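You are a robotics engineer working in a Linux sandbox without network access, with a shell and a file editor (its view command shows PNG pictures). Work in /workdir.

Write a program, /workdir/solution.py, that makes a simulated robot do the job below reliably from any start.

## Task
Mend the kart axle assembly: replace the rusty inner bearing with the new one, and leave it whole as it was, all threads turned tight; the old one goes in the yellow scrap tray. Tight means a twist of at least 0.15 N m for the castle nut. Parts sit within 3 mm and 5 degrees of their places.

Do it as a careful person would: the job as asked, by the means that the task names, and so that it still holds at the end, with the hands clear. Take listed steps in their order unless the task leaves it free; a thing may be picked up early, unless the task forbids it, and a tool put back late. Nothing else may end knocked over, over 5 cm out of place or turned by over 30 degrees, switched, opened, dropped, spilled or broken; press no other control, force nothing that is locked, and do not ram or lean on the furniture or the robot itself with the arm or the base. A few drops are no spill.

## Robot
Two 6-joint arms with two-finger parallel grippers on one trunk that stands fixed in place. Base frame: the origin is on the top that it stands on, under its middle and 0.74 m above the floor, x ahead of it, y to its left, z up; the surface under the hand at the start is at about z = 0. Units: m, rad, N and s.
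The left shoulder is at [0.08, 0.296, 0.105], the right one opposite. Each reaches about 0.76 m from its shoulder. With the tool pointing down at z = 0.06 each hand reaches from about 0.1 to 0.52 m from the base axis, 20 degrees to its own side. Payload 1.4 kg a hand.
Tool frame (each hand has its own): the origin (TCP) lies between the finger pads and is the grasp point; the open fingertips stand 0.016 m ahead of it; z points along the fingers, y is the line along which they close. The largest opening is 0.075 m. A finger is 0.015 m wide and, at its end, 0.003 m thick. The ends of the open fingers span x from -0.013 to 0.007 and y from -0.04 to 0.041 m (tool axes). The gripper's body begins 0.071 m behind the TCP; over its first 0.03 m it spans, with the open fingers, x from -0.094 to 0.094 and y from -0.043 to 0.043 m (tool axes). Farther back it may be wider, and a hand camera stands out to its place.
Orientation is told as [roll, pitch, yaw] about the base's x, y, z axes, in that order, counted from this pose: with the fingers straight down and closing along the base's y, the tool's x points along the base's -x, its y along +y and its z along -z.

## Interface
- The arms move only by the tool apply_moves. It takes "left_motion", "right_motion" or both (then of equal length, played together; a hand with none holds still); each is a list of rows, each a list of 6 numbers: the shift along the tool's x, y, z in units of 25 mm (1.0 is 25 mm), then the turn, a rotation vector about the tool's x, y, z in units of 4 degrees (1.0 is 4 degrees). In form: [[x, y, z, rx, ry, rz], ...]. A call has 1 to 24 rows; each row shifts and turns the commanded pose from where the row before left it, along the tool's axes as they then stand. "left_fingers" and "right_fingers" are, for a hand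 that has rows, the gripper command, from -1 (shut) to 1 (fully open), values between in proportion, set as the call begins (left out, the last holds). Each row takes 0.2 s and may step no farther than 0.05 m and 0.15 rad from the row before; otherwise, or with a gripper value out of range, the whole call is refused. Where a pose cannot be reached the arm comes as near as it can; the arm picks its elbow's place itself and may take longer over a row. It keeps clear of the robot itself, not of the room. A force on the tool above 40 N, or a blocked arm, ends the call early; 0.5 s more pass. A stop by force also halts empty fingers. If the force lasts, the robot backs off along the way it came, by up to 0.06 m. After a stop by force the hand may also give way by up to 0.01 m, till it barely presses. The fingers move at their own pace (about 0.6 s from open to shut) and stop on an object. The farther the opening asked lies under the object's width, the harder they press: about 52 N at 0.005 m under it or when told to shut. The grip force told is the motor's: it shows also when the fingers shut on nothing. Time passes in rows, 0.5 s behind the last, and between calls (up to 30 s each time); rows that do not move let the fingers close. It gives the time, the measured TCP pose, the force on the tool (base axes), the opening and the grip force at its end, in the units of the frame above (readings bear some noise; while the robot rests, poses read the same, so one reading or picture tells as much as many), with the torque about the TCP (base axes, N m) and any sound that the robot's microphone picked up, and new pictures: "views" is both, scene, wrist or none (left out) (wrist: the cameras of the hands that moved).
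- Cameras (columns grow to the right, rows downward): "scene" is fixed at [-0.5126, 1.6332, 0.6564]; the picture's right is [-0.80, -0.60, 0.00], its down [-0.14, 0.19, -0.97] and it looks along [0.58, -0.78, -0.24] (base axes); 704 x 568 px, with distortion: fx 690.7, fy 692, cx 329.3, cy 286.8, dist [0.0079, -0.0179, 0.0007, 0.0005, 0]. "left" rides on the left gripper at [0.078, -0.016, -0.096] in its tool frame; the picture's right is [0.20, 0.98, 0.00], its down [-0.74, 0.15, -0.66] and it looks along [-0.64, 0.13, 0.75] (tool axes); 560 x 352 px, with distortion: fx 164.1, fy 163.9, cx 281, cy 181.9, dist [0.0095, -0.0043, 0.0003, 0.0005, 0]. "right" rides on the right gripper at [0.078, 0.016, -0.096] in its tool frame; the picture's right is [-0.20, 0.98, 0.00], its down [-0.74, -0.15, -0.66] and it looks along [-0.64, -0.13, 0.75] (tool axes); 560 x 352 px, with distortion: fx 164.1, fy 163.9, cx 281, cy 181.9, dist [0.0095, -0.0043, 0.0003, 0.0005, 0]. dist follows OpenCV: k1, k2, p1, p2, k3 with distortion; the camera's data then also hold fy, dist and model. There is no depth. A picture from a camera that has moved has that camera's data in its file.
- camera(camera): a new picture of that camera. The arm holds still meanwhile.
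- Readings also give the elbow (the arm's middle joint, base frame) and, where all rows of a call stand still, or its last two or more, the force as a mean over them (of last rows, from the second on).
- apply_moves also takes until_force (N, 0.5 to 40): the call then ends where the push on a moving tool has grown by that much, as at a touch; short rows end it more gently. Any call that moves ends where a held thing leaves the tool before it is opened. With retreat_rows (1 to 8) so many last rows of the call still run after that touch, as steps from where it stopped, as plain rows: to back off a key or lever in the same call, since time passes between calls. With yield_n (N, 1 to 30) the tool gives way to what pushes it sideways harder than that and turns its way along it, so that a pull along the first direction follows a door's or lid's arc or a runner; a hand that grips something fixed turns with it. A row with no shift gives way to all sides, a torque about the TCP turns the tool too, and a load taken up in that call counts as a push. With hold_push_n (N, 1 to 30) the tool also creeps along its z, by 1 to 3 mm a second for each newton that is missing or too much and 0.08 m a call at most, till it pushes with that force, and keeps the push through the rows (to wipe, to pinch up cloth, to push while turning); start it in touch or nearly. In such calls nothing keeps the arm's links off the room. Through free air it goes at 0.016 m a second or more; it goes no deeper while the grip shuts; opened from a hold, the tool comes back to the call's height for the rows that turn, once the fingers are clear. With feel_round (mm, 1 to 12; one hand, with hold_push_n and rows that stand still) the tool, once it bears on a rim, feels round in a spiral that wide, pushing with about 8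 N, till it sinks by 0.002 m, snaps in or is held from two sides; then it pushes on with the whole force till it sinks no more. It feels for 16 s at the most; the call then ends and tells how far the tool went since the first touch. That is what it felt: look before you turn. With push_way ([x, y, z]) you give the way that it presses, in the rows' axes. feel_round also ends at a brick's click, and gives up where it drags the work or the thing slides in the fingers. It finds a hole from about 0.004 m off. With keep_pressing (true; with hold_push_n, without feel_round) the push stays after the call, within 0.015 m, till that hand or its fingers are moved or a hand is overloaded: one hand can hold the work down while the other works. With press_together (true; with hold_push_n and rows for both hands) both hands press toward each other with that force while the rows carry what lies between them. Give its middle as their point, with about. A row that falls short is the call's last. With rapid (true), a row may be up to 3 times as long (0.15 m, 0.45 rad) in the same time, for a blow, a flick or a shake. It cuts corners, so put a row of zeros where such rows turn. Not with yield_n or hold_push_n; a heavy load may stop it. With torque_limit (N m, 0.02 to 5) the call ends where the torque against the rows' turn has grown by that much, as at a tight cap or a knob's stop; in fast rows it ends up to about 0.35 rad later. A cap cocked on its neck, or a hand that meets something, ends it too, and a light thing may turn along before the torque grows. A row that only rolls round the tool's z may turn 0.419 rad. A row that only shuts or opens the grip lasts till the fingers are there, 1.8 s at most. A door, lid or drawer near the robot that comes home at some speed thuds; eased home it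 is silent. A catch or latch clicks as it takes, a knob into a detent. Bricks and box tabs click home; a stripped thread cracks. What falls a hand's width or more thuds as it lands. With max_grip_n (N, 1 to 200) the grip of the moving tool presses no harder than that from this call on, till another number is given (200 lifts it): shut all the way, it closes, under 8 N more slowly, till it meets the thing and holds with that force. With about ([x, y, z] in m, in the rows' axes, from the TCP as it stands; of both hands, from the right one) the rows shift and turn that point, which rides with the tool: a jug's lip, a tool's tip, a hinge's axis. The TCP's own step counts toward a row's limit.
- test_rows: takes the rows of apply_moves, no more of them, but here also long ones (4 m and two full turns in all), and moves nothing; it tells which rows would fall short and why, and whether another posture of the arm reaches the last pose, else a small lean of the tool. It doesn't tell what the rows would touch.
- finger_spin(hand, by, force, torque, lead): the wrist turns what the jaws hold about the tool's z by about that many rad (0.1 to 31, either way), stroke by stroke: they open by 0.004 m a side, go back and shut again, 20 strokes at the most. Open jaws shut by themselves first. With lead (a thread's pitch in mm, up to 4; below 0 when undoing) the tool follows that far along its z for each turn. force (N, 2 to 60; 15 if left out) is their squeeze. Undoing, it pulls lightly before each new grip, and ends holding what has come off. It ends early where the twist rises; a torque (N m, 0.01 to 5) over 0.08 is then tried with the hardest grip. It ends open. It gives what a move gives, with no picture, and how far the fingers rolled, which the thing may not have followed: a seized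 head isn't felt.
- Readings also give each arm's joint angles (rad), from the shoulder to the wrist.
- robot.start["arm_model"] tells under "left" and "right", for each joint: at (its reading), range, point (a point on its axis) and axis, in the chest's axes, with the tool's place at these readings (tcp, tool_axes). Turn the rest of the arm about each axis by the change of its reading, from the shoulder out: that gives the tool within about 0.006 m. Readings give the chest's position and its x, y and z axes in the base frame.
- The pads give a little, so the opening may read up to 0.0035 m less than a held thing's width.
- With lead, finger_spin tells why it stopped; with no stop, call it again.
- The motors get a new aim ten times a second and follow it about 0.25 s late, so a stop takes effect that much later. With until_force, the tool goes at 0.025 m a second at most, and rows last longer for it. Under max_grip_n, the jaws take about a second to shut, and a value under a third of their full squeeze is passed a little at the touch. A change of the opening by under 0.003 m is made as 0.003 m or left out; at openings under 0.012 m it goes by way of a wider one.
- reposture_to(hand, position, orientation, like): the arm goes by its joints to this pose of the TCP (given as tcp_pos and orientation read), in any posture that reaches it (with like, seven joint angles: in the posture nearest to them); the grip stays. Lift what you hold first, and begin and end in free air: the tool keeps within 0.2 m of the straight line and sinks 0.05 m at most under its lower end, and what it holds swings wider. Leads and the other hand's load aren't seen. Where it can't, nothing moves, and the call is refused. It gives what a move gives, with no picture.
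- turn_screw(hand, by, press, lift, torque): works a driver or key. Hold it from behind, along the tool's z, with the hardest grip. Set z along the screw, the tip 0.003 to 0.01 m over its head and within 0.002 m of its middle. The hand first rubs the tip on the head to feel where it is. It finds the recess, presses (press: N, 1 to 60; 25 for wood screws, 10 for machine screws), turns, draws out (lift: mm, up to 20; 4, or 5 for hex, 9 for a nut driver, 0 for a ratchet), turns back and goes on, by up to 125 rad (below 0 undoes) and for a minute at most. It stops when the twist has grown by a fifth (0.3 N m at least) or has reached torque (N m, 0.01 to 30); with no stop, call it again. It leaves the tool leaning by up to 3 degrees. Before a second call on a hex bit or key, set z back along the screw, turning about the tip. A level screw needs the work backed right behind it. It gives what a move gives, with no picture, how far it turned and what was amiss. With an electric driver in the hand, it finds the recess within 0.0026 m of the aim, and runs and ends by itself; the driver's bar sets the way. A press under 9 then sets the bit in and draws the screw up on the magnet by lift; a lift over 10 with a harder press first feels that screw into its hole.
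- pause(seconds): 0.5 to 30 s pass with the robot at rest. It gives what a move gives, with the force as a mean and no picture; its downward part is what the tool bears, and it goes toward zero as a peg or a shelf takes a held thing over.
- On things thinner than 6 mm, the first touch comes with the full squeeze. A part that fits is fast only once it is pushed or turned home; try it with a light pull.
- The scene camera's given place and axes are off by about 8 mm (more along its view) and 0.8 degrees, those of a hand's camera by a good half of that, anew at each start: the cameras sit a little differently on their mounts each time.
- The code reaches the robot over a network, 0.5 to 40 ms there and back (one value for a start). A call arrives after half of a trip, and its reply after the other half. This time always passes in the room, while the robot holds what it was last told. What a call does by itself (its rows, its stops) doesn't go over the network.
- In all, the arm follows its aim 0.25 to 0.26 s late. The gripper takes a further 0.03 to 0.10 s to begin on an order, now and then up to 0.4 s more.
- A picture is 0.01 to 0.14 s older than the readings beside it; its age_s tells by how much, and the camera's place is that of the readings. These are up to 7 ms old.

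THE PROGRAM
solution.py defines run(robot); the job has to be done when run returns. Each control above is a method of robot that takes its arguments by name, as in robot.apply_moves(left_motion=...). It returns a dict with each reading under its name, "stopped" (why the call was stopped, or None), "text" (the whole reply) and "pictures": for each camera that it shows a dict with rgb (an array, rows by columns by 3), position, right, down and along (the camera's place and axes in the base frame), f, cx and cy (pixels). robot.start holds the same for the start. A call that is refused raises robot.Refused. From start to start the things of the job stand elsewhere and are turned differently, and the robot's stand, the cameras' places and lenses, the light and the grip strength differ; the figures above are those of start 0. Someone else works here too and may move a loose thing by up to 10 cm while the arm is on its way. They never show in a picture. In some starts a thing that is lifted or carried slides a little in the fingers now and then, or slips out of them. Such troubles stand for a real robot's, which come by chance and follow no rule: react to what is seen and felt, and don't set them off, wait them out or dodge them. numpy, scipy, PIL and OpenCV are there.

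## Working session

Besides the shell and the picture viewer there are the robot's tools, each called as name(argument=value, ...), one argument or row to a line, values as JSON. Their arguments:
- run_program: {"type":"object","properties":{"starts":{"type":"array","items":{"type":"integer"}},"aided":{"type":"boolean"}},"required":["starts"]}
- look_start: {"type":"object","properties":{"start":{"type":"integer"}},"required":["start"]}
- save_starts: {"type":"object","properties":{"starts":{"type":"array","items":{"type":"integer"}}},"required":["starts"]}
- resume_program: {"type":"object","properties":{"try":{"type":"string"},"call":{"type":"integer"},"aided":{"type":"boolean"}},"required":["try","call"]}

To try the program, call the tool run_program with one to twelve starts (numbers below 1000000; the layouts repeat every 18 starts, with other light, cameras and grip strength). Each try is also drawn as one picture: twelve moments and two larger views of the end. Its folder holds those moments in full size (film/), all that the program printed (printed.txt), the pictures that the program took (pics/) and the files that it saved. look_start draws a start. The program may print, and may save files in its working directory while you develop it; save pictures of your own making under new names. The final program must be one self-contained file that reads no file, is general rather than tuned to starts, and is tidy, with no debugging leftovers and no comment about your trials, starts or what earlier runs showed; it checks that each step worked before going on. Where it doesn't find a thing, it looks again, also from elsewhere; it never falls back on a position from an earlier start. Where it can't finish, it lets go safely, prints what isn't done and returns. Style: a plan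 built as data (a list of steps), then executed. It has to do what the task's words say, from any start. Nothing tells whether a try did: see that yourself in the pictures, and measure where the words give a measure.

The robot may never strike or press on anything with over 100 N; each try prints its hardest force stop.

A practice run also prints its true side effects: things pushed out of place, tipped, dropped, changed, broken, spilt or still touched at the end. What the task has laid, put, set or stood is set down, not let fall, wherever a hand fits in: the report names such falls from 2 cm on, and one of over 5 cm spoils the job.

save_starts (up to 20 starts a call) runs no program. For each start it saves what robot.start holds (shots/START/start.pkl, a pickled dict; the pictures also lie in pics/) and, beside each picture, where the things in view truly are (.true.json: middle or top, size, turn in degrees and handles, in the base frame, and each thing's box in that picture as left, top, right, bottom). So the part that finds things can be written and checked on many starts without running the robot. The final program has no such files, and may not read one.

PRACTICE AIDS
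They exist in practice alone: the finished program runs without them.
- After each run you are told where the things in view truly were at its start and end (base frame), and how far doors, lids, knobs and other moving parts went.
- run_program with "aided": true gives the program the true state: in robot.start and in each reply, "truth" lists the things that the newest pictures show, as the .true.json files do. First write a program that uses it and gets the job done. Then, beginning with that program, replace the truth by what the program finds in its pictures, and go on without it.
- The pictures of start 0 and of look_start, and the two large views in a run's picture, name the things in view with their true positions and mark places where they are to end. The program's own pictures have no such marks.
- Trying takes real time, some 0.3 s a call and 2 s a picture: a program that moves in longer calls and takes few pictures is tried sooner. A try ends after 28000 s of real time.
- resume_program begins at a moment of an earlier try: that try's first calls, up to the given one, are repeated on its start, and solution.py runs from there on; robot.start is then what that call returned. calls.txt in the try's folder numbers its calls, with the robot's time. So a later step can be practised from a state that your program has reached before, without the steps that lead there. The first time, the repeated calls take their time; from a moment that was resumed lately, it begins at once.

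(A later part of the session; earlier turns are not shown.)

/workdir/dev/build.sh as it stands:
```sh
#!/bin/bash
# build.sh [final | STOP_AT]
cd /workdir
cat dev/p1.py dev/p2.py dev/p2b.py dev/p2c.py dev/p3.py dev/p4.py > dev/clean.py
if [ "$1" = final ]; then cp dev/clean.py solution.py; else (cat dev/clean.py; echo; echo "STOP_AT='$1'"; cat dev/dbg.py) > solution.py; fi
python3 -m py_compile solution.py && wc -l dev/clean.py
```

```bash
cd /workdir && head -c 29000 dev/p4.py
```

```text
# ---------------------------------------------------------------- what is where

AXLE_TIP = 0.125
AXLE = [(0, 0, 0.021, 0, 0.036), (0, 0, 0.01, 0.036, AXLE_TIP)]
THREAD, PITCH, SIXTH = 0.009, 0.0015, math.pi / 3


class Bench:
    """What is known of the things on the table."""

    def __init__(self):
        self.turn = 0.0         # of the base plate
        self.mounted = [OLD, SPACER, HUB, OUTER, COLLAR, NUT, CAP]
        self.lying = {}         # where the other parts were last known to be
        self.laid = {}          # the hand, yaw and lean with which they were set down, if they have not stirred
        self.undone = 0.0       # how far the nut is up its thread
        self.flats = 0.0        # a yaw at which the jaws meet the nut's flats
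        self.tray, self.tray_share = None, 0.0
        self.cells = lattice(0.35, 0.01, *FLAT)
        self.bare = np.zeros(len(self.cells))

    def seat(self, part):
        return UP * (part.seat + (self.undone if part is NUT else 0.0))

    def top(self):
        return max([AXLE_TIP] + [self.seat(part)[2] + part.height for part in self.mounted])

    def drums(self, *ignored):
        """The axle, the parts, the tray and the base plate as upright drums."""
        places = {**{part: self.seat(part) for part in self.mounted}, **self.lying}
        drums = AXLE + [drum for part, place in places.items() if part not in ignored for drum in part.drums(place)]
        if self.tray is not None and "tray" not in ignored:
            drums += [(*(0.55 * self.tray.mean(0) + 0.45 * corner)[:2], 0.04, 0, TRAY_TOP) for corner in self.tray]
        if "plate" not in ignored:
            tiles = (np.mgrid[:4, :4].reshape(2, -1).T - 1.5) * PLATE_HALF / 2 @ spin(UP * self.turn).T[:2, :2]
            drums += [(*tile, 0.022, 0, PLATE_TOP) for tile in tiles]
        return drums

    def outline(self, eye):
        return stand_outline(eye, self.turn, self.drums("plate"), HUB in self.mounted)

    def put(self, part, point):
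        """Notes that a part lies on the table at a point or, without one, that it is on the axle."""
        self.remove(part)
        if point is None:
            self.mounted.append(part)
        else:
            self.lying[part] = at(point, 0.0)

    def remove(self, part):
        self.mounted = [other for other in self.mounted if other is not part]
        self.lying.pop(part, None)
        self.laid.pop(part, None)

    def note_part(self, view, part):
        """Looks for a part in a picture; tells whether it was found."""
        hint = self.lying.get(part)
        found = find_part(view, part, self.drums(part), hint)
        if found is not None and not (part in self.laid and np.linalg.norm(found - hint) < 0.0035):
            self.put(part, found)
        return found is not None

    def note_tray(self, view):
        share, corners = find_tray(view, self.drums("tray"))
        if max(0.3, min(self.tray_share, 0.9)) < share < 1.6:
            self.tray, self.tray_share = corners, share
            return share > 0.9
        return False

    def note_bare(self, view, robot_drums):
        """Counts for each cell of the table how often it showed wood and how often something unknown."""
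        pixels = view.project(self.cells)
        seen = view.shows(pixels) & ~hidden(view.pose.p, self.cells, self.drums() + robot_drums, 0.008)
        self.bare += seen * (2 * view.sample(view.coloured("wood"), pixels[None])[0] - 1)

    def meets_unknown(self, points):
        """Whether several of the low points lie over things that are not known."""
        low = points[points[:, 2] < 0.055]
        return (np.linalg.norm(low[:, None, :2] - self.cells[self.bare < -1.5, :2], axis=2) < 0.007).any(1).sum() > 3

    def is_bare(self, point, radius):
        distance = np.linalg.norm(self.cells - point, axis=1)
        return (self.bare[distance < radius + 0.005] > 0).mean() > 0.9 and (self.bare[distance < 0.065] < 0).mean() < 0.06


# ---------------------------------------------------------------- the job

# Places from which the base plate is measured: ahead of the axle, inward of it, height, yaw and lean.
VIEWPOINTS = [(-0.06, 0, 0.19, 0, 0.25), (0.01, 0, 0.19, 0, 0.3), (-0.02, 0.08, 0.17, -0.6, 0.15), (-0.02, -0.08, 0.17, 0.7, 0.15),
              (-0.09, -0.09, 0.06, 0, 0.3), (-0.09, 0, 0.12, 0, 0), (0, 0, 0.17, 0, 0.35)]
# Places from which the table is searched, and the place of an idle hand: distance from the foot, inward bearing, height, lean.
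LOOKOUTS = [(0.21, 0.8, 0.22, 0.15), (0.21, 0.45, 0.22, 0.1), (0.21, 1.15, 0.22, 0.1), (0.32, 0.45, 0.19, 0.3), (0.33, 0.95, 0.19, 0.3)]
REST = (0.2, 0.0, 0.33, 0.9)
# Turns of the hand away from the line to its foot, best first.
TURNS = [0, 0.3, -0.3, 0.6, -0.6, 0.9, -0.9, 1.2, -1.2, 1.5, -1.5]
# Offsets, ahead and to the side, with which a part is offered to the axle.
OFFERS = 0.0025 * np.array([(0, 0), (-1, 0), (1, 0), (0, 1), (0, -1), (-2, 0), (2, 0), (-1, 1), (-1, -1), (1, 1), (1, -1)])


class Job:
    """The steps of the repair. Each can be begun again after a mishap."""

    def __init__(self, robot):
        self.hands = [Hand(robot, "right"), Hand(robot, "left")]    # the one nearer the axle first
        self.hand = None
        self.bench = Bench()
        self.reserved = np.zeros((0, 3))    # room that parked parts have to leave free
        self.spurned = []                   # poses that were tried in vain

    # Getting about

    def robot_drums(self):
        right, left = (hand.foot() for hand in self.hands)
        mast = (right + left) / 2 - [0.06, 0, 0]
        return [(*right[:2], 0.055, 0, 0.15), (*left[:2], 0.055, 0, 0.15), (*mast[:2], 0.05, 0, 0.05), (*mast[:2], 0.04, 0, 0.095),
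                (mast[0] - 0.015, mast[1], 0.022, 0, 1.0)]

    def travel(self, goal, opening=None):
        """Swings the hand about its foot to a pose, high enough to clear all that is known; tells whether it got there."""
        hand, drums = self.hand, self.bench.drums()
        start, end = hand.polar(hand.pose()), hand.polar(goal)
        way = np.linspace(start, end, 2 + int(np.linalg.norm((end - start) * [1, 0.33, 1, 0.16, 0.16]) / 0.02))
        width = max(hand.width, opening or 0.0)
        heights = [stop[2] + overlap(hand.bulk(hand.posed(*stop), width), drums, 0.015) for stop in way]
        highs = maximum_filter1d(heights, 3)
        way[:, 2] = np.minimum(np.maximum.accumulate(highs), np.maximum.accumulate(highs[::-1])[::-1])
        poses = [hand.posed(*stop) for stop in way] + [Pose(at(goal.p, heights[-1]), goal.R)]
        hand.bias = np.r_[UP * np.clip(-hand.lag(), 0.0, 0.012), 0, 0, 0]
        return hand.move(*map(hand.stretched, poses), opening=opening)

    def stand_at(self, place):
        distance, inward, z, lean = place
        return self.travel(self.hand.posed(distance, inward * self.hand.inward, z, 0.0, lean), OPEN)

    def rest(self):
        self.stand_at(LOOKOUTS[0])
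        self.stand_at(REST)
        self.hand = None

    def wake(self, hand):
        """Makes this the working hand."""
        if self.hand is not hand:
            if self.hand:
                self.rest()
            self.hand = hand
            self.stand_at(LOOKOUTS[0])

    def use(self, hand):
        self.wake(hand)
        if not hand.calibrated:
            self.calibrate()

    def has_room(self, hand, pose, part, *ignored):
        """Whether a hand, opened for a part, can come down to a pose."""
        points, above = hand_points(pose, part.gap), pose.shifted(UP * 0.06)
        return (not overlap(points, self.bench.drums(part, *ignored) + self.robot_drums(), 0.006)
                and not self.bench.meets_unknown(points)
                and not any(np.abs(pose.minus(tried) * [1, 1, 1, 0.1, 0.1, 0.1]).max() < 0.008 for tried in self.spurned)
                and hand.reaches(pose, above) and (hand is not self.hand or hand.is_allowed(above, pose)))

    # Looking

    def calibrate(self):
        """Measures the working hand against the base plate from several sides."""
        hand, views = self.hand, []
        for ahead, inward, z, turn, lean in VIEWPOINTS:
            yaw = hand.radial(ORIGIN)
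            point = ahead * heading(yaw) + inward * hand.inward * heading(yaw + math.pi / 2) + z * UP
            place = hand.polar(Pose(point, aim(yaw + turn * hand.inward, lean)))
            pose = hand.posed(max(place[0], 0.21), *place[1:])
            if overlap(hand_points(pose, OPEN), self.robot_drums(), 0.005):
                continue
            self.travel(pose, OPEN)
            if not hand.seat_known:
                hand.learn_seat()
            view = hand.picture()
            if hand.sight(view, self.bench.outline) or (not views and self.find_turn(view)):
                views.append(view)
        if len(views) < 4 or not hand.seat_known:
            hand.forget(hand.calibration.origin.p)
            raise Mishap("the base plate was not seen well enough")
        hand.calibrated = True
        return views

    def find_turn(self, view):
        """Tries the base plate at other angles, unless a hand has measured it already."""
        if not any(hand.calibrated for hand in self.hands):
            for self.bench.turn in np.radians([15, -15, 30, -30, 45, 0]):
                if self.hand.sight(view, self.bench.outline):
                    return True
        return False

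    def views_of_table(self, hint=None):
        """Pictures from above a place, then from ever more places, by either hand."""
        for hand in sorted(self.hands, key=lambda hand: hand is not self.hand):
            self.use(hand)
            if hint is not None:
                distance, radial = hand.polar(Pose(hint))[:2]
                for aside in (0.0, 0.25, -0.25):
                    inward = np.clip(radial * hand.inward + aside, 0.3, 1.3)
                    self.stand_at((np.clip(distance - 0.02, 0.21, 0.42), inward, 0.16, 0.15))
                    yield hand.picture()
            for place in LOOKOUTS:
                self.stand_at(place)
                yield hand.picture()

    def locate(self, part):
        """Searches the table for a part; one that is not there is taken to be on the axle."""
        hint = self.bench.lying.get(part)
        if not any(self.bench.note_part(view, part) for view in self.views_of_table(hint)):
            if hint is not None and np.linalg.norm(hint) < 0.06:
                self.bench.put(part, None)
            raise Mishap(f"the {part.name} was not found")

    def locate_tray(self):
        hint = None if self.bench.tray is None else self.bench.tray.mean(0)
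        self.bench.tray, self.bench.tray_share = None, 0.0
        if not any(self.bench.note_tray(view) for view in self.views_of_table(hint)):
            raise Mishap("the scrap tray was not found")

    # Choosing how to hold and where to put

    def nut_swing(self, hand, lean):
        """The two yaws between which a hand can work the nut, if there are any."""
        radial = hand.radial(ORIGIN)
        for span in (2 * SIXTH, SIXTH):
            for low in sorted(self.bench.flats + SIXTH * np.arange(-4, 4), key=lambda low: abs(low + span / 2 - radial))[:2]:
                poses = [grasp(ORIGIN, z, yaw, lean) for z in (NUT.seat, AXLE_TIP + 0.02) for yaw in (low, low + span / 2, low + span)]
                if hand.reaches(*poses) and not any(overlap(hand_points(pose, NUT.gap), self.robot_drums(), 0.01) for pose in poses):
                    return low, low + span
        return None

    def leans(self, hand, part):
        """The leans with which a hand can take a part off the axle and put it on."""
        for lean in part.lean + np.arange(0, 0.65 - part.lean, 0.1):
            poses = [grasp(ORIGIN, z + part.hold, hand.radial(ORIGIN), lean) for z in (part.seat, AXLE_TIP + 0.03)]
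            if self.nut_swing(hand, lean) if part is NUT else hand.reaches(*poses):
                yield lean

    def choose_grip(self, part, point, *ignored):
        """A hand, yaw and lean that serve both the axle and a point of the table."""
        grips = [self.bench.laid[part]] if part in self.bench.laid else []
        for hand in self.hands:
            grips += [(hand, hand.radial(point) + turn, lean) for turn, lean in product(TURNS, self.leans(hand, part))]
        for hand, yaw, lean in grips:
            if self.has_room(hand, grasp(point, point[2] + part.hold, yaw, lean), part, *ignored):
                return hand, yaw, lean
        self.spurned.clear()
        raise Mishap(f"no hand has room for the {part.name}")

    def tray_spot(self):
        return at(self.bench.tray.mean(0), TRAY_FLOOR)

    def free_spot(self):
        """A place near the axle where the hand can set its load down, and the hand's yaw there."""
        hand, load, drums = self.hand, self.hand.load, self.bench.drums()
        spots = [spot for spot in lattice(0.3, 0.02, *FLAT) if spot[0] < 0.125 and 0.2 < np.linalg.norm(spot - hand.foot()) < 0.48
                 and 0.1 < hand.radial(spot) * hand.inward < 1.5 and self.bench.is_bare(spot, load.part.radius)
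                 and not overlap(spot + circle(load.part.radius, 0.0, 20), drums, 0.02)
                 and not overlap(self.reserved, load.part.drums(spot), 0.015)]
        choices = [(spot, turn) for spot in spots for turn in TURNS[:7]]
        for spot, turn in sorted(choices, key=lambda choice: np.linalg.norm(choice[0]) + 0.07 * abs(choice[1])):
            pose = load.tool(spot, hand.radial(spot) + turn)
            if not overlap(hand_points(pose, load.part.gap), drums, 0.012) and self.has_room(hand, pose, load.part):
                return spot, hand.radial(spot) + turn
        raise Mishap(f"there is no free place for the {load.part.name}")

    # Taking and setting down

    def pick_up(self, part):
        """Takes a part from the table, after a close look at it."""
        bench = self.bench
        for _ in range(5):
            point = bench.lying[part]
            hand, yaw, lean = self.choose_grip(part, point)
            if hand is not self.hand or not hand.calibrated:
                self.use(hand)
                continue
            self.travel(grasp(point, part.height + 0.04, yaw, lean), part.gap)
            if not bench.note_part(hand.picture(), part):
                self.locate(part)
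            elif np.linalg.norm(bench.lying[part] - point) < 0.006:
                return self.close_on(part, bench.lying[part], yaw, lean)
        raise Mishap(f"the {part.name} could not be approached")

    def close_on(self, part, point, yaw, lean):
        """Grips a part on the table; for a flat one the fingertips feel for the table first."""
        hand, flat = self.hand, part.hold < 0.003
        pose = grasp(point, 0.0 if flat else part.hold, yaw, lean)
        self.spurned.append(pose)
        hand.go(grasp(point, part.height + 0.005, yaw, lean), 0.001)
        depth = 0.007 * flat
        left = hand.lower(pose.shifted(-UP * depth)) - depth
        if left > 0.0045:
            raise Mishap(f"the fingers met something beside the {part.name}")
        table = left * flat
        hand.trim(pose.shifted(UP * left), tries=4)
        hand.take(part, at(point, table))
        self.spurned.pop()
        self.bench.remove(part)
        hand.rise(0.025, 0.01)

    def set_down(self, point, yaw):
        """Stands the load on the table or in the tray and lets go; gives where it stands."""
        hand, load = self.hand, self.hand.load
        self.spurned.append(load.tool(point, yaw))
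        hand.go(load.tool(point + UP * 0.018, yaw), 0.002, 3)
        left = hand.lower(load.tool(point - UP * 0.01, yaw)) - 0.01
        if left > 0.01:
            hand.rise(0.03)
            raise Mishap(f"the {load.part.name} met something on the way down")
        self.spurned.pop()
        place = hand.pose()(load.offset)
        hand.let_go()
        hand.rise(load.part.height - load.part.hold + 0.04)
        return place

    def park(self):
        """Sets the load down on a free place and looks whether it stands there."""
        hand, load, part = self.hand, self.hand.load, self.hand.load.part
        spot, yaw = self.free_spot()
        self.travel(load.tool(spot + UP * 0.03, yaw))
        self.bench.put(part, self.set_down(spot, yaw))
        self.bench.laid[part] = hand, yaw, load.lean
        if not self.bench.note_part(hand.picture(), part):
            self.locate(part)

    def hover_over_axle(self, part, yaw, lean):
        self.travel(grasp(ORIGIN, self.bench.top() + 0.02, yaw, lean), part.gap)
        self.hand.sight(self.hand.picture(), self.bench.outline)

    def take_off(self, part, hand=None, lean=None):
        """Takes the topmost part off the axle."""
        if hand is None:
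            hand = next((hand for hand in self.hands if any(self.leans(hand, part))), self.hands[0])
        self.use(hand)
        lean = lean or next(self.leans(hand, part), part.lean)
        if part is NUT:
            yaw = self.unscrew(lean)
        else:
            yaw = hand.radial(ORIGIN)
            self.hover_over_axle(part, yaw, lean)
            hand.go(grasp(ORIGIN, part.seat + part.height + 0.006, yaw, lean), 0.0015, 3)
            self.grip_on_axle(part, grasp(ORIGIN, part.seat + part.hold, yaw, lean))
        self.bench.remove(part)
        clear = hand.load.tool(UP * (self.bench.top() + 0.022), yaw)
        hand.bias[2] = 0.0
        hand.move(clear, step=0.007)
        if clear.p[2] - hand.pose().p[2] > 0.02:
            hand.move(hand.pose())
            hand.let_go()
            self.bench.put(part, None)
            raise Mishap(f"the {part.name} does not come off")

    def grip_on_axle(self, part, pose):
        hand = self.hand
        left = hand.lower(pose)
        if left > 0.004:
            raise Mishap(f"the fingers met something above the {part.name}")
        hand.trim(pose.shifted(UP * max(left, 0.0)), 0.0007, 4)
        try:
            hand.take(part, self.bench.seat(part))
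        except Mishap:
            self.bench.put(part, ORIGIN)
            raise

    def offer(self, seat, yaw, slack=0.004):
        """Lowers the load onto the axle, a little to another side each time that it is stopped short; yields when it is down."""
        hand, load = self.hand, self.hand.load
        height = self.bench.top() + 0.006
        self.travel(load.tool(UP * (height + 0.012), yaw))
        for ahead, aside in OFFERS:
            offset = ahead * heading(yaw) + aside * heading(yaw + math.pi / 2)
            hand.go(load.tool(offset + UP * height, yaw))
            left = hand.lower(load.tool(offset + UP * (seat - 0.006), yaw)) - 0.006
            if left < slack:
                yield offset
            height = seat + left + 0.006
            hand.rise(0.008)
        hand.move(load.tool(UP * (self.bench.top() + 0.022), yaw), step=0.007)
        raise Mishap(f"the {load.part.name} does not go on")

    # The castle nut

    def nut_pose(self, yaw, lean, pull=0.0):
        return grasp(ORIGIN, NUT.seat + max(NUT.hold, self.bench.undone - 0.001) + pull, yaw, lean)

    def stroke(self, start, end, lean, pull=0.0, step=0.14, **options):
        """Turns the hand about the axle."""
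        yaws = np.linspace(start, end, 1 + math.ceil(abs(end - start) / step))[1:]
        return self.hand.move(*(self.nut_pose(yaw, lean, pull) for yaw in yaws), **options)

    def grip_nut(self, lean, end):
        """Turns the open jaws to one end of their swing and grips the nut by its flats; gives the swing."""
        hand, widths = self.hand, []
        swing = self.nut_swing(hand, lean) or (self.bench.flats, self.bench.flats + SIXTH)
        inward = (swing[1 - end] - swing[end]) / abs(swing[1] - swing[0])
        for yaw in swing[end] + inward * SIXTH * np.arange(3) / 3:
            self.close_on_nut(yaw, lean)
            if not widths and hand.width < NUT.width + 0.0008:
                return swing
            widths.append(hand.width * np.exp(6j * yaw))
            hand.let_go()
        self.bench.flats = np.angle(-sum(widths)) / 6
        swing = self.nut_swing(hand, lean) or (self.bench.flats, self.bench.flats + SIXTH)
        self.close_on_nut(swing[end], lean)
        return swing

    def close_on_nut(self, yaw, lean):
        hand = self.hand
        self.stroke(attitude(hand.pose())[0], yaw, lean)
        hand.trim(self.nut_pose(yaw, lean), 0.001, 2)
        hand.take(NUT, self.bench.seat(NUT))

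    def nut_is_loose(self, yaw, lean):
        """Pulls lightly at the nut."""
        hand = self.hand
        before = hand.pose().p[2]
        hand.move(self.nut_pose(yaw, lean, 0.011), step=0.005)
        if hand.pose().p[2] - before > 0.0035:
            return True
        hand.move(self.nut_pose(yaw, lean), step=0.01)
        return False

    def unscrew(self, lean):
        """Turns the nut till it comes off; gives the yaw at which the hand holds it."""
        hand, bench = self.hand, self.bench
        swing = self.nut_swing(hand, lean)
        if swing is None:
            raise Mishap("no hand can turn the castle nut")
        self.hover_over_axle(NUT, swing[0], lean)
        hand.go(self.nut_pose(swing[0], lean), 0.001, 3)
        turned = 0.0
        while turned < 9 * math.tau:
            low, high = self.grip_nut(lean, 0)
            self.stroke(low, high + 0.01, lean, 0.002)
            turned += high - low
            bench.undone = min(THREAD, bench.undone + PITCH * (high - low) / math.tau)
            if bench.undone > THREAD - 0.0011 and self.nut_is_loose(high, lean):
                bench.undone = THREAD
                return high
            hand.let_go()
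        raise Mishap("the castle nut does not come off")

    def screw_on(self):
        """Sets the nut on its thread and turns it till it is tight."""
        hand, bench, lean = self.hand, self.bench, self.hand.load.lean
        low, high = self.nut_swing(hand, lean) or (bench.flats, bench.flats + SIXTH)
        next(self.offer(NUT.seat + THREAD, high, 0.003))
        bench.undone, travel = THREAD, 0.0
        bench.put(NUT, None)
        while travel < THREAD + 2.5 * PITCH:
            ran = self.stroke(high, low, lean, -0.002, 0.05 if bench.undone < 0.0016 else 0.14, torque_limit=0.3)
            yaw = attitude(hand.pose())[0]
            travel += PITCH * (high - yaw) / math.tau
            bench.undone = max(0.0, THREAD - travel)
            tight = not ran and self.tighten(yaw, lean)
            hand.move(self.nut_pose(attitude(hand.pose())[0], lean))
            hand.let_go()
            if tight and bench.undone < 0.002:
                bench.undone = 0.0
                return
            if tight:
                raise Mishap("the castle nut jams before it is down")
            low, high = self.grip_nut(lean, 1)
        raise Mishap("the castle nut does not get tight")

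    def tighten(self, yaw, lean):
        """Twists on by degrees; tells whether the nut holds against a firm twist."""
        for twist in np.radians(np.arange(1, 9)):
            self.hand.move(self.nut_pose(yaw - twist, lean))
            if self.hand.reading("ft_torque")[2] > 0.5:
                return True
        return False

    # The steps

    def draw_back(self):
        """Takes both hands toward the trunk, away from what stands beside them."""
        for self.hand in self.hands:
            pose = self.hand.pose()
            self.hand.move(pose.shifted(-0.07 * unit(at(pose.p, 0.0))))
            self.hand.move(self.hand.posed(0.26, 0.5 * self.hand.inward, 0.19, 0.0, 0.15))
        self.hand = None

    def find_assembly(self):
        """Finds the hub, gives it to the nearer hand and measures that hand against it."""
        self.bench = Bench()
        for hand in self.hands:
            hand.forget(ORIGIN)
        for place in LOOKOUTS[:3]:
            sightings = []
            for self.hand in self.hands:
                self.stand_at(place)
                sightings += [(self.hand, point) for point in candidates(self.hand.picture(), HUB, HUB.seat)[:1]]
            if sightings:
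                break
        else:
            raise Mishap("the hub was not found")
        main, hub = min(sightings, key=lambda seen: np.linalg.norm(seen[1] - seen[0].foot()))
        self.hands.sort(key=lambda hand: hand is not main)
        for hand in self.hands:
            hand.forget(-hub)
        self.hand = self.hands[1]
        self.rest()
        self.wake(main)
        views = self.calibrate()
        self.hands[1].forget(at(main.foot() - main.chain.points[0], 0.0))
        self.bench.flats = self.bench.turn
        for view in views:
            self.bench.note_tray(view)
        any(self.bench.note_part(view, NEW) for view in views)
        for view in views:
            self.bench.note_bare(view, self.robot_drums())

    def find_supplies(self):
        """Finds the new bearing and the tray, and keeps the hands' room at both free of parked parts."""
        bench = self.bench
        if NEW not in bench.lying:
            self.locate(NEW)
        if bench.tray is None:
            self.locate_tray()
        self.use(self.hands[0])
        for part, point, ignored in ((NEW, bench.lying[NEW], ()), (OLD, self.tray_spot(), ("tray",))):
            _, yaw, lean = self.choose_grip(part, point, *bench.mounted, *ignored)
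            self.reserved = np.vstack([self.reserved, hand_points(grasp(point, point[2], yaw, lean), part.gap)])

    def set_aside(self, part):
        if part in self.bench.lying:
            self.locate(part)
            return
        if not (self.hand and self.hand.load):
            self.take_off(part)
        self.park()

    def scrap(self, part):
        bench = self.bench
        if self.hand.load:
            self.park()
        if part in bench.mounted:
            hand, _, lean = self.choose_grip(part, self.tray_spot(), "tray")
            self.take_off(part, hand, lean)
        else:
            self.pick_up(part)
        hand, load = self.hand, self.hand.load
        for back in (0.05, 0.09, 0.02):
            spot = self.tray_spot()
            yaw = hand.radial(spot)
            self.travel(load.tool(spot - back * heading(yaw) + UP * 0.08, yaw))
            if bench.note_tray(hand.picture()):
                break
        else:
            self.park()
            self.locate_tray()
            raise Mishap("the scrap tray was not where it had been")
        spot = self.tray_spot()
        self.travel(load.tool(spot + UP * 0.045, hand.radial(spot)))
        place = self.set_down(spot, hand.radial(spot))
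        view = hand.picture()
        if view.sample(view.coloured(part.colour), view.project(at(place, TRAY_FLOOR) + circle(*part.patch, 16))[None]).mean() < 0.3:
            bench.put(part, place)
            raise Mishap(f"the {part.name} is not seen in the tray")

    def fetch(self, part):
        """Gets a part into the hand for mounting, with a fresh grip."""
        if self.hand.load:
            self.park()
        if part in self.bench.mounted:
            self.take_off(part)
        else:
            self.pick_up(part)

    def withdraw(self):
        self.hand.rise(self.bench.top() + 0.04 - self.hand.pose().p[2])

    def mount(self, part):
        self.fetch(part)
        next(self.offer(part.seat, self.hand.radial(ORIGIN)))
        self.hand.let_go()
        self.bench.put(part, None)
        self.withdraw()

    def screw(self, part):
        self.fetch(part)
        self.screw_on()
        self.withdraw()

    def press(self, part):
        self.fetch(part)
        hand, yaw = self.hand, self.hand.radial(ORIGIN)
        for offset in self.offer(part.seat, yaw):
            if not hand.snapped:
                hand.lower(hand.load.tool(offset + UP * (part.seat - 0.006), yaw), 0.032)
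            if hand.snapped:
                break
        hand.let_go()
        self.bench.put(part, None)
        self.withdraw()

    def recover(self):
        """Notes where a part that slipped has gone, and lifts the hand clear."""
        hand = self.hand
        if hand is None:
            return
        if hand.load and hand.width < hand.load.part.width / 2:
            point = hand.pose()(hand.load.offset)
            self.bench.put(hand.load.part, None if math.hypot(*point[:2]) < 0.006 and point[2] < AXLE_TIP else point)
            hand.let_go()
        if math.hypot(*hand.pose().p[:2]) < 0.03:
            self.withdraw()
        else:
            hand.rise(0.04)

    def stand_down(self):
        """Sets down what is still held and takes the hand away."""
        if self.hand and self.hand.load:
            self.park()
        if self.hand:
            self.rest()


PLAN = [
    ("draw the hands back", Job.draw_back),
    ("find the axle assembly", Job.find_assembly),
    ("find the new bearing and the scrap tray", Job.find_supplies),
    ("pull off the dust cap", Job.set_aside, CAP),
    ("unscrew the castle nut", Job.set_aside, NUT),
    ("lift off the collar", Job.set_aside, COLLAR),
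    ("lift out the outer bear
```

```bash
cd /workdir && tail -c +29001 dev/p4.py; cat dev/dbg.py; cat tmp/lib.py
```

```text
ing", Job.set_aside, OUTER),
    ("lift off the hub", Job.set_aside, HUB),
    ("lift off the spacer", Job.set_aside, SPACER),
    ("put the rusty bearing in the scrap tray", Job.scrap, OLD),
    ("fit the new bearing", Job.mount, NEW),
    ("fit the spacer", Job.mount, SPACER),
    ("fit the hub", Job.mount, HUB),
    ("fit the outer bearing", Job.mount, OUTER),
    ("fit the collar", Job.mount, COLLAR),
    ("screw the castle nut tight", Job.screw, NUT),
    ("press on the dust cap", Job.press, CAP),
    ("take the hands clear", Job.stand_down),
]


def attempt(job, robot, action, *arguments):
    """Does a step, again after a mishap; gives None or what went wrong last."""
    problem = None
    for _ in range(5):
        try:
            if problem:
                job.recover()
            action(job, *arguments)
            return None
        except (Mishap, robot.Refused) as error:
            problem = error
    return problem


def run(robot):
    job = Job(robot)
    for index, (_, action, *arguments) in enumerate(PLAN):
        problem = attempt(job, robot, action, *arguments)
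        if problem:
            attempt(job, robot, lambda job: (job.recover(), job.stand_down()))
            print(f"Stopped: {problem}. Not done: " + "; ".join(step[0] for step in PLAN[index:]))
            return


import pickle, time as _time, functools, traceback
np.set_printoptions(suppress=True, linewidth=200)
def mm(v): return np.round(np.asarray(v)*1000,1)
def dg(v): return np.round(np.degrees(v),1)
_LOGF=open('trace.txt','w'); _N=[0]; SHOTS=[]; _STACK=[]; _T=[0.0]; _JOB=[None]
def note(*a): print('#',*a,file=_LOGF,flush=True)
def _show(a):
    if isinstance(a,Part): return a.name
    if isinstance(a,Hand): return a.side
    if isinstance(a,Pose): return f'P{mm(a.p)}{dg(attitude(a))}'
    if isinstance(a,np.ndarray): return str(mm(a)) if a.size<=3 else f'arr{mm(a.mean(0))}'
    if isinstance(a,(float,np.floating)): return str(round(float(a),4))
    if isinstance(a,tuple): return '('+','.join(map(_show,a))+')'
    if isinstance(a,list): return f'list{len(a)}'
    if isinstance(a,View): return f'view{getattr(a,"n","")}'
    if callable(a): return ''
    return str(a)
_call=Hand.call
def _traced(self, control, **a):
    r=_call(self, control, **a); _N[0]+=1; _T[0]=r.get('time',0)
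    if control!='camera':
        e=self.read_pose().minus(self.command); p=self.pose()
        extra=[l for l in r['text'].split('\n') if not l.startswith(('left_','right_','time','chest','head','truth','pictures','stops so far')) and 'joints allow' not in l]
        print(_N[0],self.side[0],r['time'],'at',mm(p.p),dg(attitude(p)),'lag',mm(e[:3]),dg(e[3:]),'F',self.reading('force'),'Tz',self.reading('ft_torque')[2],'w',round(self.width*1000,1),'rows',len(a.get(self.side+'_motion',[])),' | '.join(extra)[:300],file=_LOGF,flush=True)
    else: print(_N[0],self.side[0],'picture',file=_LOGF,flush=True)
    return r
Hand.call=_traced
_picture=Hand.picture
def _kept(self):
    v=_picture(self); v.truth=self.reply.get('truth'); v.n=_N[0]
    b=_JOB[0].bench if _JOB[0] else None
    v.rec=dict(n=v.n,side=self.side,rgb=v.image.astype(np.uint8),K=v.K,dist=v.dist,p=v.pose.p,R=v.pose.R,truth=v.truth,blocked=np.packbits(v.blocked),width=self.width,tag='/'.join(_STACK),drums=b and b.drums(),lying=b and {k.name:x for k,x in b.lying.items()})
    SHOTS.append(v.rec); return v
Hand.picture=_kept
_place=Hand.place
def _placed(self,view):
    _place(self,view)
    if hasattr(view,'rec'): view.rec.update(p=view.pose.p,R=view.pose.R)
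Hand.place=_placed
def _wrap(owner,name,stack=False):
    f=owner[name] if isinstance(owner,dict) else getattr(owner,name)
    @functools.wraps(f)
    def g(*a,**k):
        args=' '.join(_show(x) for x in (a if isinstance(owner,dict) else a[1:]))
        if stack: _STACK.append(f'{name} {args}'[:32].strip()); note('>'*len(_STACK),name,args)
        try: r=f(*a,**k)
        except Exception as e:
            note('!!',name,args,repr(e)); raise
        finally:
            if stack: _STACK.pop()
        if not stack or r is not None: note('  =',name,args,'->',_show(r))
        return r
    if isinstance(owner,dict): owner[name]=g
    else: setattr(owner,name,g)
for _n in 'calibrate locate locate_tray pick_up close_on set_down park take_off unscrew screw_on recover rest'.split(): _wrap(Job,_n,True)
for _n in 'choose_grip free_spot tighten nut_is_loose'.split(): _wrap(Job,_n)
for _n in 'lower is_allowed'.split(): _wrap(Hand,_n)
_fs=fit_stand
def fit_stand(view,*a):
    r=_fs(view,*a); note('  stand share',round(r[0],2)); return r
_fse=fit_seat
def fit_seat(*a):
    r=_fse(*a); note('  seat share',round(r[0],2)); return r
_fp=find_part
def find_part(view,part,covers,hint=None):
    r=_fp(view,part,covers,hint)
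    note('  find',part.name,'view',view.n,'hint',_show(hint),'->',_show(r),'' if r is None else round(float(agreement(view,part,Pose(r),np.zeros((1,3)),0.04,covers)[0]),2)); return r
_ft=find_tray
def find_tray(view,covers):
    r=_ft(view,covers); note('  tray view',view.n,round(r[0],2),_show(r[1])); return r
_attempt=attempt
def attempt(job,robot,action,*arguments):
    _JOB[0]=job; name=' '.join([action.__name__]+[_show(a) for a in arguments]); note('=====',name)
    if STOP_AT and name.startswith(STOP_AT): raise KeyboardInterrupt
    def logged(job,*a):
        try: action(job,*a)
        except Exception as e:
            print(f'[{_T[0]:.0f}s #{_N[0]}] {name}: {e!r}'); note('!!!!',name,repr(e)); raise
    return _attempt(job,robot,logged,*arguments)
_run=run
def run(robot):
    try: _run(robot)
    except KeyboardInterrupt: pass
    except Exception: print(traceback.format_exc()[-1200:])
    finally:
        print(f'end {_T[0]:.0f}s calls {_N[0]} cpu {_time.process_time():.0f}',[ (h.side[0],h.calibrated) for h in _JOB[0].hands])
        pickle.dump(dict(shots=SHOTS,bare=_JOB[0].bench.bare),open('shots.pkl','wb'))
import pickle
exec(open('dev/p1.py').read()); exec(open('dev/p2.py').read()); exec(open('dev/p2b.py').read()); exec(open('dev/p2c.py').read())
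np.set_printoptions(suppress=True,linewidth=200)
def load(run):
    out=[]
    for s in pickle.load(open(f'runs/{run}/shots.pkl','rb')):
        v=View.__new__(View); v.image=s['rgb'].astype(np.float32); v.K=s['K']; v.dist=s['dist']; v.pose=v.given=Pose(s['p']*1.0033+UP*0.0027 if int(run[:3])<=16 else s['p'],s['R']); v.blocked=s['blocked']
        v.known_slopes={}; v.seat=Pose(*s['seat']); v.truth=s['truth']; v.width=s['width']; v.tag=s['tag']; v.n=s['n']; out.append(v)
    return out
def rect(v,xy,z0,z1,w=0.03,S=6,grid=True):
    d=unit(at(xy,0)-at(v.pose.p,0)); s=np.cross(d,UP)
    U,Z=np.meshgrid(np.arange(-w*1000*S,w*1000*S)/S/1000,np.arange(z1*1000*S,z0*1000*S,-1)/S/1000)
    P=at(xy,0)+U[...,None]*s+Z[...,None]*UP
    g=v.project(P).astype(np.float32)
    im=cv2.remap(v.image[:,:,::-1],g[...,0],g[...,1],cv2.INTER_CUBIC)
    im=(255*(np.clip(im,0,255)/255)**0.7).astype(np.uint8)
    if grid:
        for z in np.arange(np.ceil(z0*100),z1*100):
            y=int((z1-z/100)*1000*S); cv2.putText(im,str(int(z*10)),(2,y),0,0.4,(0,255,255),1)
            for u in np.arange(-w*1000,w*1000,5): cv2.circle(im,(int((u+w*1000)*S),y),1,(0,255,0),-1)
    return im

NAMES={'dust cap':CAP,'castle nut':NUT,'axle collar':COLLAR,'flanged outer bearing':OUTER,'kart hub':HUB,'bearing spacer tube':SPACER,'rusty inner bearing':OLD,'new bearing':NEW}
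def truths(v,H):
    return {NAMES[t['name']]:(at(np.array(t['centre'])-H,t['foot_top_z'][0]),t['tilt']) for t in v.truth if t['name'] in NAMES and 'centre' in t}
def overlay(v,part,pose,w=45,S=3,label=''):
    P,_=part.outline(pose.inverse()(v.pose.p)); px=v.project(pose(P)); c=np.clip(px.mean(0),0,[559,351]).astype(int)
    im=cv2.copyMakeBorder((255*(v.image[:,:,::-1]/255)**0.7).astype(np.uint8),w,w,w,w,0)[c[1]:c[1]+2*w,c[0]:c[0]+2*w]
    im=cv2.resize(im,None,fx=S,fy=S,interpolation=cv2.INTER_CUBIC)
    for p in px: cv2.circle(im,tuple(((p-c+w+.5)*S).astype(int)),1,(0,255,0),-1)
    cv2.putText(im,label,(3,12),0,0.42,(0,255,255),1); return im
def tile(ims,cols,out='tmp/s.png'):
    while len(ims)%cols: ims.append(np.zeros_like(ims[0]))
    cv2.imwrite(out,np.vstack([np.hstack(ims[i:i+cols]) for i in range(0,len(ims),cols)]))

RUNS=(('015_start1',[0.265,-0.07,0]),('016_start6',[0.215,-0.02,0]),('016_start1',[0.265,-0.07,0]),('013_start1',[0.265,-0.07,0]))
XY=((1,0,0),(0,1,0))
def table_cases(part,runs=RUNS,far=0.33):
    for run,H in runs:
        for v in CACHE.setdefault(run,None) or CACHE.__setitem__(run,load(run)) or CACHE[run]:
            T=truths(v,np.array(H))
            if part in T and T[part][0][2]<0.002 and T[part][1]<2 and np.linalg.norm(v.pose.p-T[part][0])<far and v.shows(v.project(T[part][0]+circle(part.radius,part.height,12))).mean()>0.9 and v.n>9 and not v.tag.startswith(('held','over','grip')):
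                if not hidden(v.pose.p,T[part][0][None],[(0,0,0.05,0,0.136)]).any(): yield v,T[part][0]
CACHE={}
def errs(part,cases):
    out=[]
    for v,p in cases:
        q,a=fit_part(v,part,Pose(p+[0.002,-0.003,0]),0.012,XY); d=unit(at(p-v.pose.p,0)); e=(q.p-p)*1000; out.append([e@d,np.cross(UP,d)@e,a])
    return np.array(out)
```

```bash
cd /workdir && dev/build.sh "set_aside dust"
```

```text
1526 dev/clean.py
```

run_program(
  starts=[0,1,2,3],
)

```text
start 0: the program ran to its end; ended at 43 s after 34 calls; force stops 0; side effects: none; picture: runs/017_start0/film.png
truly, at the start (base frame, m): new bearing middle [0.183, -0.222, 0.006], turned 43.0 degrees; kart hub middle [0.265, -0.12, 0.066], turned -90.0 degrees; dust cap middle [0.265, -0.12, 0.11], turned -90.0 degrees; yellow scrap tray top [0.37, 0.1, 0.004], turned -90.0 degrees; yellow scrap tray middle [0.37, 0.1, 0.014], turned -90.0 degrees; kart axle leaflet middle [0.545, -0.096, 0.133], turned -87.0 degrees; motor leaflet middle [0.59, 0.341, 0.133], turned 180.0 degrees; new spark plug middle [0.288, 0.515, 0.049], turned 180.0 degrees; carton leaflet middle [0.49, -0.621, 0.133], turned 0.0 degrees; reed block middle [0.222, 0.515, 0.027], turned 180.0 degrees; parts block middle [0.21, 0.515, 0.013], turned 180.0 degrees; small carburetor middle [0.135, 0.515, 0.064], turned 180.0 degrees; filter dish middle [0.3, 0.615, 0.006], turned 180.0 degrees; finned cylinder middle [0.703, 0.526, 0.026], turned -174.0 degrees; pleated filter middle [0.21, 0.615, 0.014], turned 180.0 degrees
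truly, at the end (base frame, m): new bearing middle [0.183, -0.222, 0.006], turned 43.0 degrees; kart hub middle [0.265, -0.12, 0.066], turned -90.0 degrees; dust cap middle [0.265, -0.12, 0.11], turned -90.0 degrees; yellow scrap tray top [0.37, 0.1, 0.004], turned -90.0 degrees; kart axle leaflet middle [0.545, -0.096, 0.133], turned -87.0 degrees; yellow scrap tray middle [0.37, 0.1, 0.014], turned -90.0 degrees; new spark plug middle [0.288, 0.515, 0.049], turned 180.0 degrees; reed block middle [0.222, 0.515, 0.027], turned 180.0 degrees; small carburetor middle [0.135, 0.515, 0.064], turned 180.0 degrees; parts block middle [0.21, 0.515, 0.013], turned 180.0 degrees; motor leaflet middle [0.59, 0.341, 0.133], turned 180.0 degrees; pleated filter middle [0.21, 0.615, 0.014], turned 180.0 degrees
end 41s calls 32 cpu 6 [('r', True), ('l', False)]

start 1: the program ran to its end; ended at 43 s after 34 calls; force stops 0; side effects: none; picture: runs/017_start1/film.png
truly, at the start (base frame, m): new bearing middle [0.124, -0.026, 0.006], turned 114.0 degrees; kart hub middle [0.265, -0.07, 0.066], turned -90.0 degrees; dust cap middle [0.265, -0.07, 0.11], turned -90.0 degrees; yellow scrap tray top [0.37, 0.15, 0.004], turned -90.0 degrees; yellow scrap tray middle [0.37, 0.15, 0.014], turned -90.0 degrees; new spark plug middle [0.288, 0.565, 0.049], turned 180.0 degrees; reed block middle [0.222, 0.565, 0.027], turned 180.0 degrees; carton leaflet middle [0.49, -0.571, 0.133], turned 0.0 degrees; parts block middle [0.21, 0.565, 0.013], turned 180.0 degrees; motor leaflet middle [0.59, 0.391, 0.133], turned 180.0 degrees; small carburetor middle [0.135, 0.565, 0.064], turned 180.0 degrees; kart axle leaflet middle [0.601, -0.028, 0.133], turned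 -79.0 degrees; filter dish middle [0.3, 0.665, 0.006], turned 180.0 degrees; pleated filter middle [0.21, 0.665, 0.014], turned 180.0 degrees; filter cover middle [0.12, 0.655, 0.005], turned 180.0 degrees
truly, at the end (base frame, m): new bearing middle [0.124, -0.026, 0.006], turned 114.0 degrees; kart hub middle [0.265, -0.07, 0.066], turned -90.0 degrees; dust cap middle [0.265, -0.07, 0.11], turned -90.0 degrees; yellow scrap tray top [0.37, 0.15, 0.004], turned -90.0 degrees; yellow scrap tray middle [0.37, 0.15, 0.014], turned -90.0 degrees; kart axle leaflet middle [0.601, -0.028, 0.133], turned -79.0 degrees; new spark plug middle [0.288, 0.565, 0.049], turned 180.0 degrees; reed block middle [0.222, 0.565, 0.027], turned 180.0 degrees; small carburetor middle [0.135, 0.565, 0.064], turned 180.0 degrees; parts block middle [0.21, 0.565, 0.013], turned 180.0 degrees; motor leaflet middle [0.59, 0.391, 0.133], turned 180.0 degrees
end 41s calls 32 cpu 6 [('r', True), ('l', False)]

start 2: the program ran to its end; ended at 43 s after 33 calls; force stops 0; side effects: none; picture: runs/017_start2/film.png
truly, at the start (base frame, m): new bearing middle [0.43, -0.232, 0.006], turned 141.0 degrees; kart hub middle [0.315, 0.03, 0.066], turned -90.0 degrees; dust cap middle [0.315, 0.03, 0.11], turned -90.0 degrees; yellow scrap tray top [0.42, 0.25, 0.004], turned -90.0 degrees; yellow scrap tray middle [0.42, 0.25, 0.014], turned -90.0 degrees; carton leaflet middle [0.54, -0.471, 0.133], turned 0.0 degrees; motor leaflet middle [0.64, 0.491, 0.133], turned 180.0 degrees; kart axle leaflet middle [0.62, 0.001, 0.133], turned -97.0 degrees; new spark plug middle [0.338, 0.665, 0.049], turned 180.0 degrees; reed block middle [0.272, 0.665, 0.027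], turned 180.0 degrees; label feeder middle [0.23, -0.654, 0.038], turned 0.0 degrees; parts block middle [0.26, 0.665, 0.013], turned 180.0 degrees; small returns carton left top flap middle [0.43, -0.695, 0.01], turned to 0.0 degrees (shut 90.0, open 0.0); small returns carton front top flap middle [0.465, -0.691, 0.004], turned to 0.0 degrees (shut 90.0, open 0.0); small carburetor middle [0.185, 0.665, 0.064], turned 180.0 degrees
truly, at the end (base frame, m): new bearing middle [0.43, -0.232, 0.006], turned 141.0 degrees; kart hub middle [0.315, 0.03, 0.066], turned -90.0 degrees; dust cap middle [0.315, 0.03, 0.11], turned -90.0 degrees; yellow scrap tray top [0.42, 0.25, 0.004], turned -90.0 degrees; yellow scrap tray middle [0.42, 0.25, 0.014], turned -90.0 degrees; kart axle leaflet middle [0.62, 0.001, 0.133], turned -97.0 degrees; carton leaflet middle [0.54, -0.471, 0.133], turned 0.0 degrees
truly, parts that move: small returns carton left top flap turns from 90 (shut) to 0 (open) degrees: 0 at the start, 0 to 0 on the way, 0 at the end; small returns carton front top flap turns from 90 (shut) to 0 (open) degrees: 0 at the start, 0 to 0 on the way, 0 at the end
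end 41s calls 32 cpu 6 [('l', True), ('r', False)]

start 3: the program ran to its end; ended at 43 s after 34 calls; force stops 0; side effects: none; picture: runs/017_start3/film.png
truly, at the start (base frame, m): new bearing middle [0.105, 0.057, 0.006], turned 74.0 degrees; kart hub middle [0.165, -0.07, 0.066], turned -90.0 degrees; dust cap middle [0.165, -0.07, 0.11], turned -90.0 degrees; yellow scrap tray top [0.27, 0.15, 0.004], turned -90.0 degrees; motor leaflet middle [0.49, 0.394, 0.133], turned 180.0 degrees; yellow scrap tray middle [0.27, 0.15, 0.014], turned -90.0 degrees; carton leaflet middle [0.39, -0.571, 0.133], turned 0.0 degrees; kart axle leaflet middle [0.512, -0.008, 0.133], turned -108.0 degrees; new spark plug middle [0.188, 0.565, 0.049], turned 180.0 degrees; finned cylinder middle [0.603, 0.576, 0.026], turned -174.0 degrees; reed block middle [0.122, 0.565, 0.027], turned 180.0 degrees; parts block middle [0.11, 0.565, 0.013], turned 180.0 degrees; filter dish middle [0.2, 0.665, 0.006], turned 180.0 degrees
truly, at the end (base frame, m): new bearing middle [0.105, 0.057, 0.006], turned 74.0 degrees; kart hub middle [0.165, -0.07, 0.066], turned -90.0 degrees; dust cap middle [0.165, -0.07, 0.11], turned -90.0 degrees; yellow scrap tray top [0.27, 0.15, 0.004], turned -90.0 degrees; yellow scrap tray middle [0.27, 0.15, 0.014], turned -90.0 degrees; kart axle leaflet middle [0.511, -0.006, 0.133], turned -108.0 degrees; motor leaflet middle [0.49, 0.394, 0.133], turned 180.0 degrees; new spark plug middle [0.188, 0.565, 0.049], turned 180.0 degrees; reed block middle [0.122, 0.565, 0.027], turned 180.0 degrees; parts block middle [0.11, 0.565, 0.013], turned 180.0 degrees
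end 42s calls 32 cpu 6 [('r', True), ('l', False)]
```

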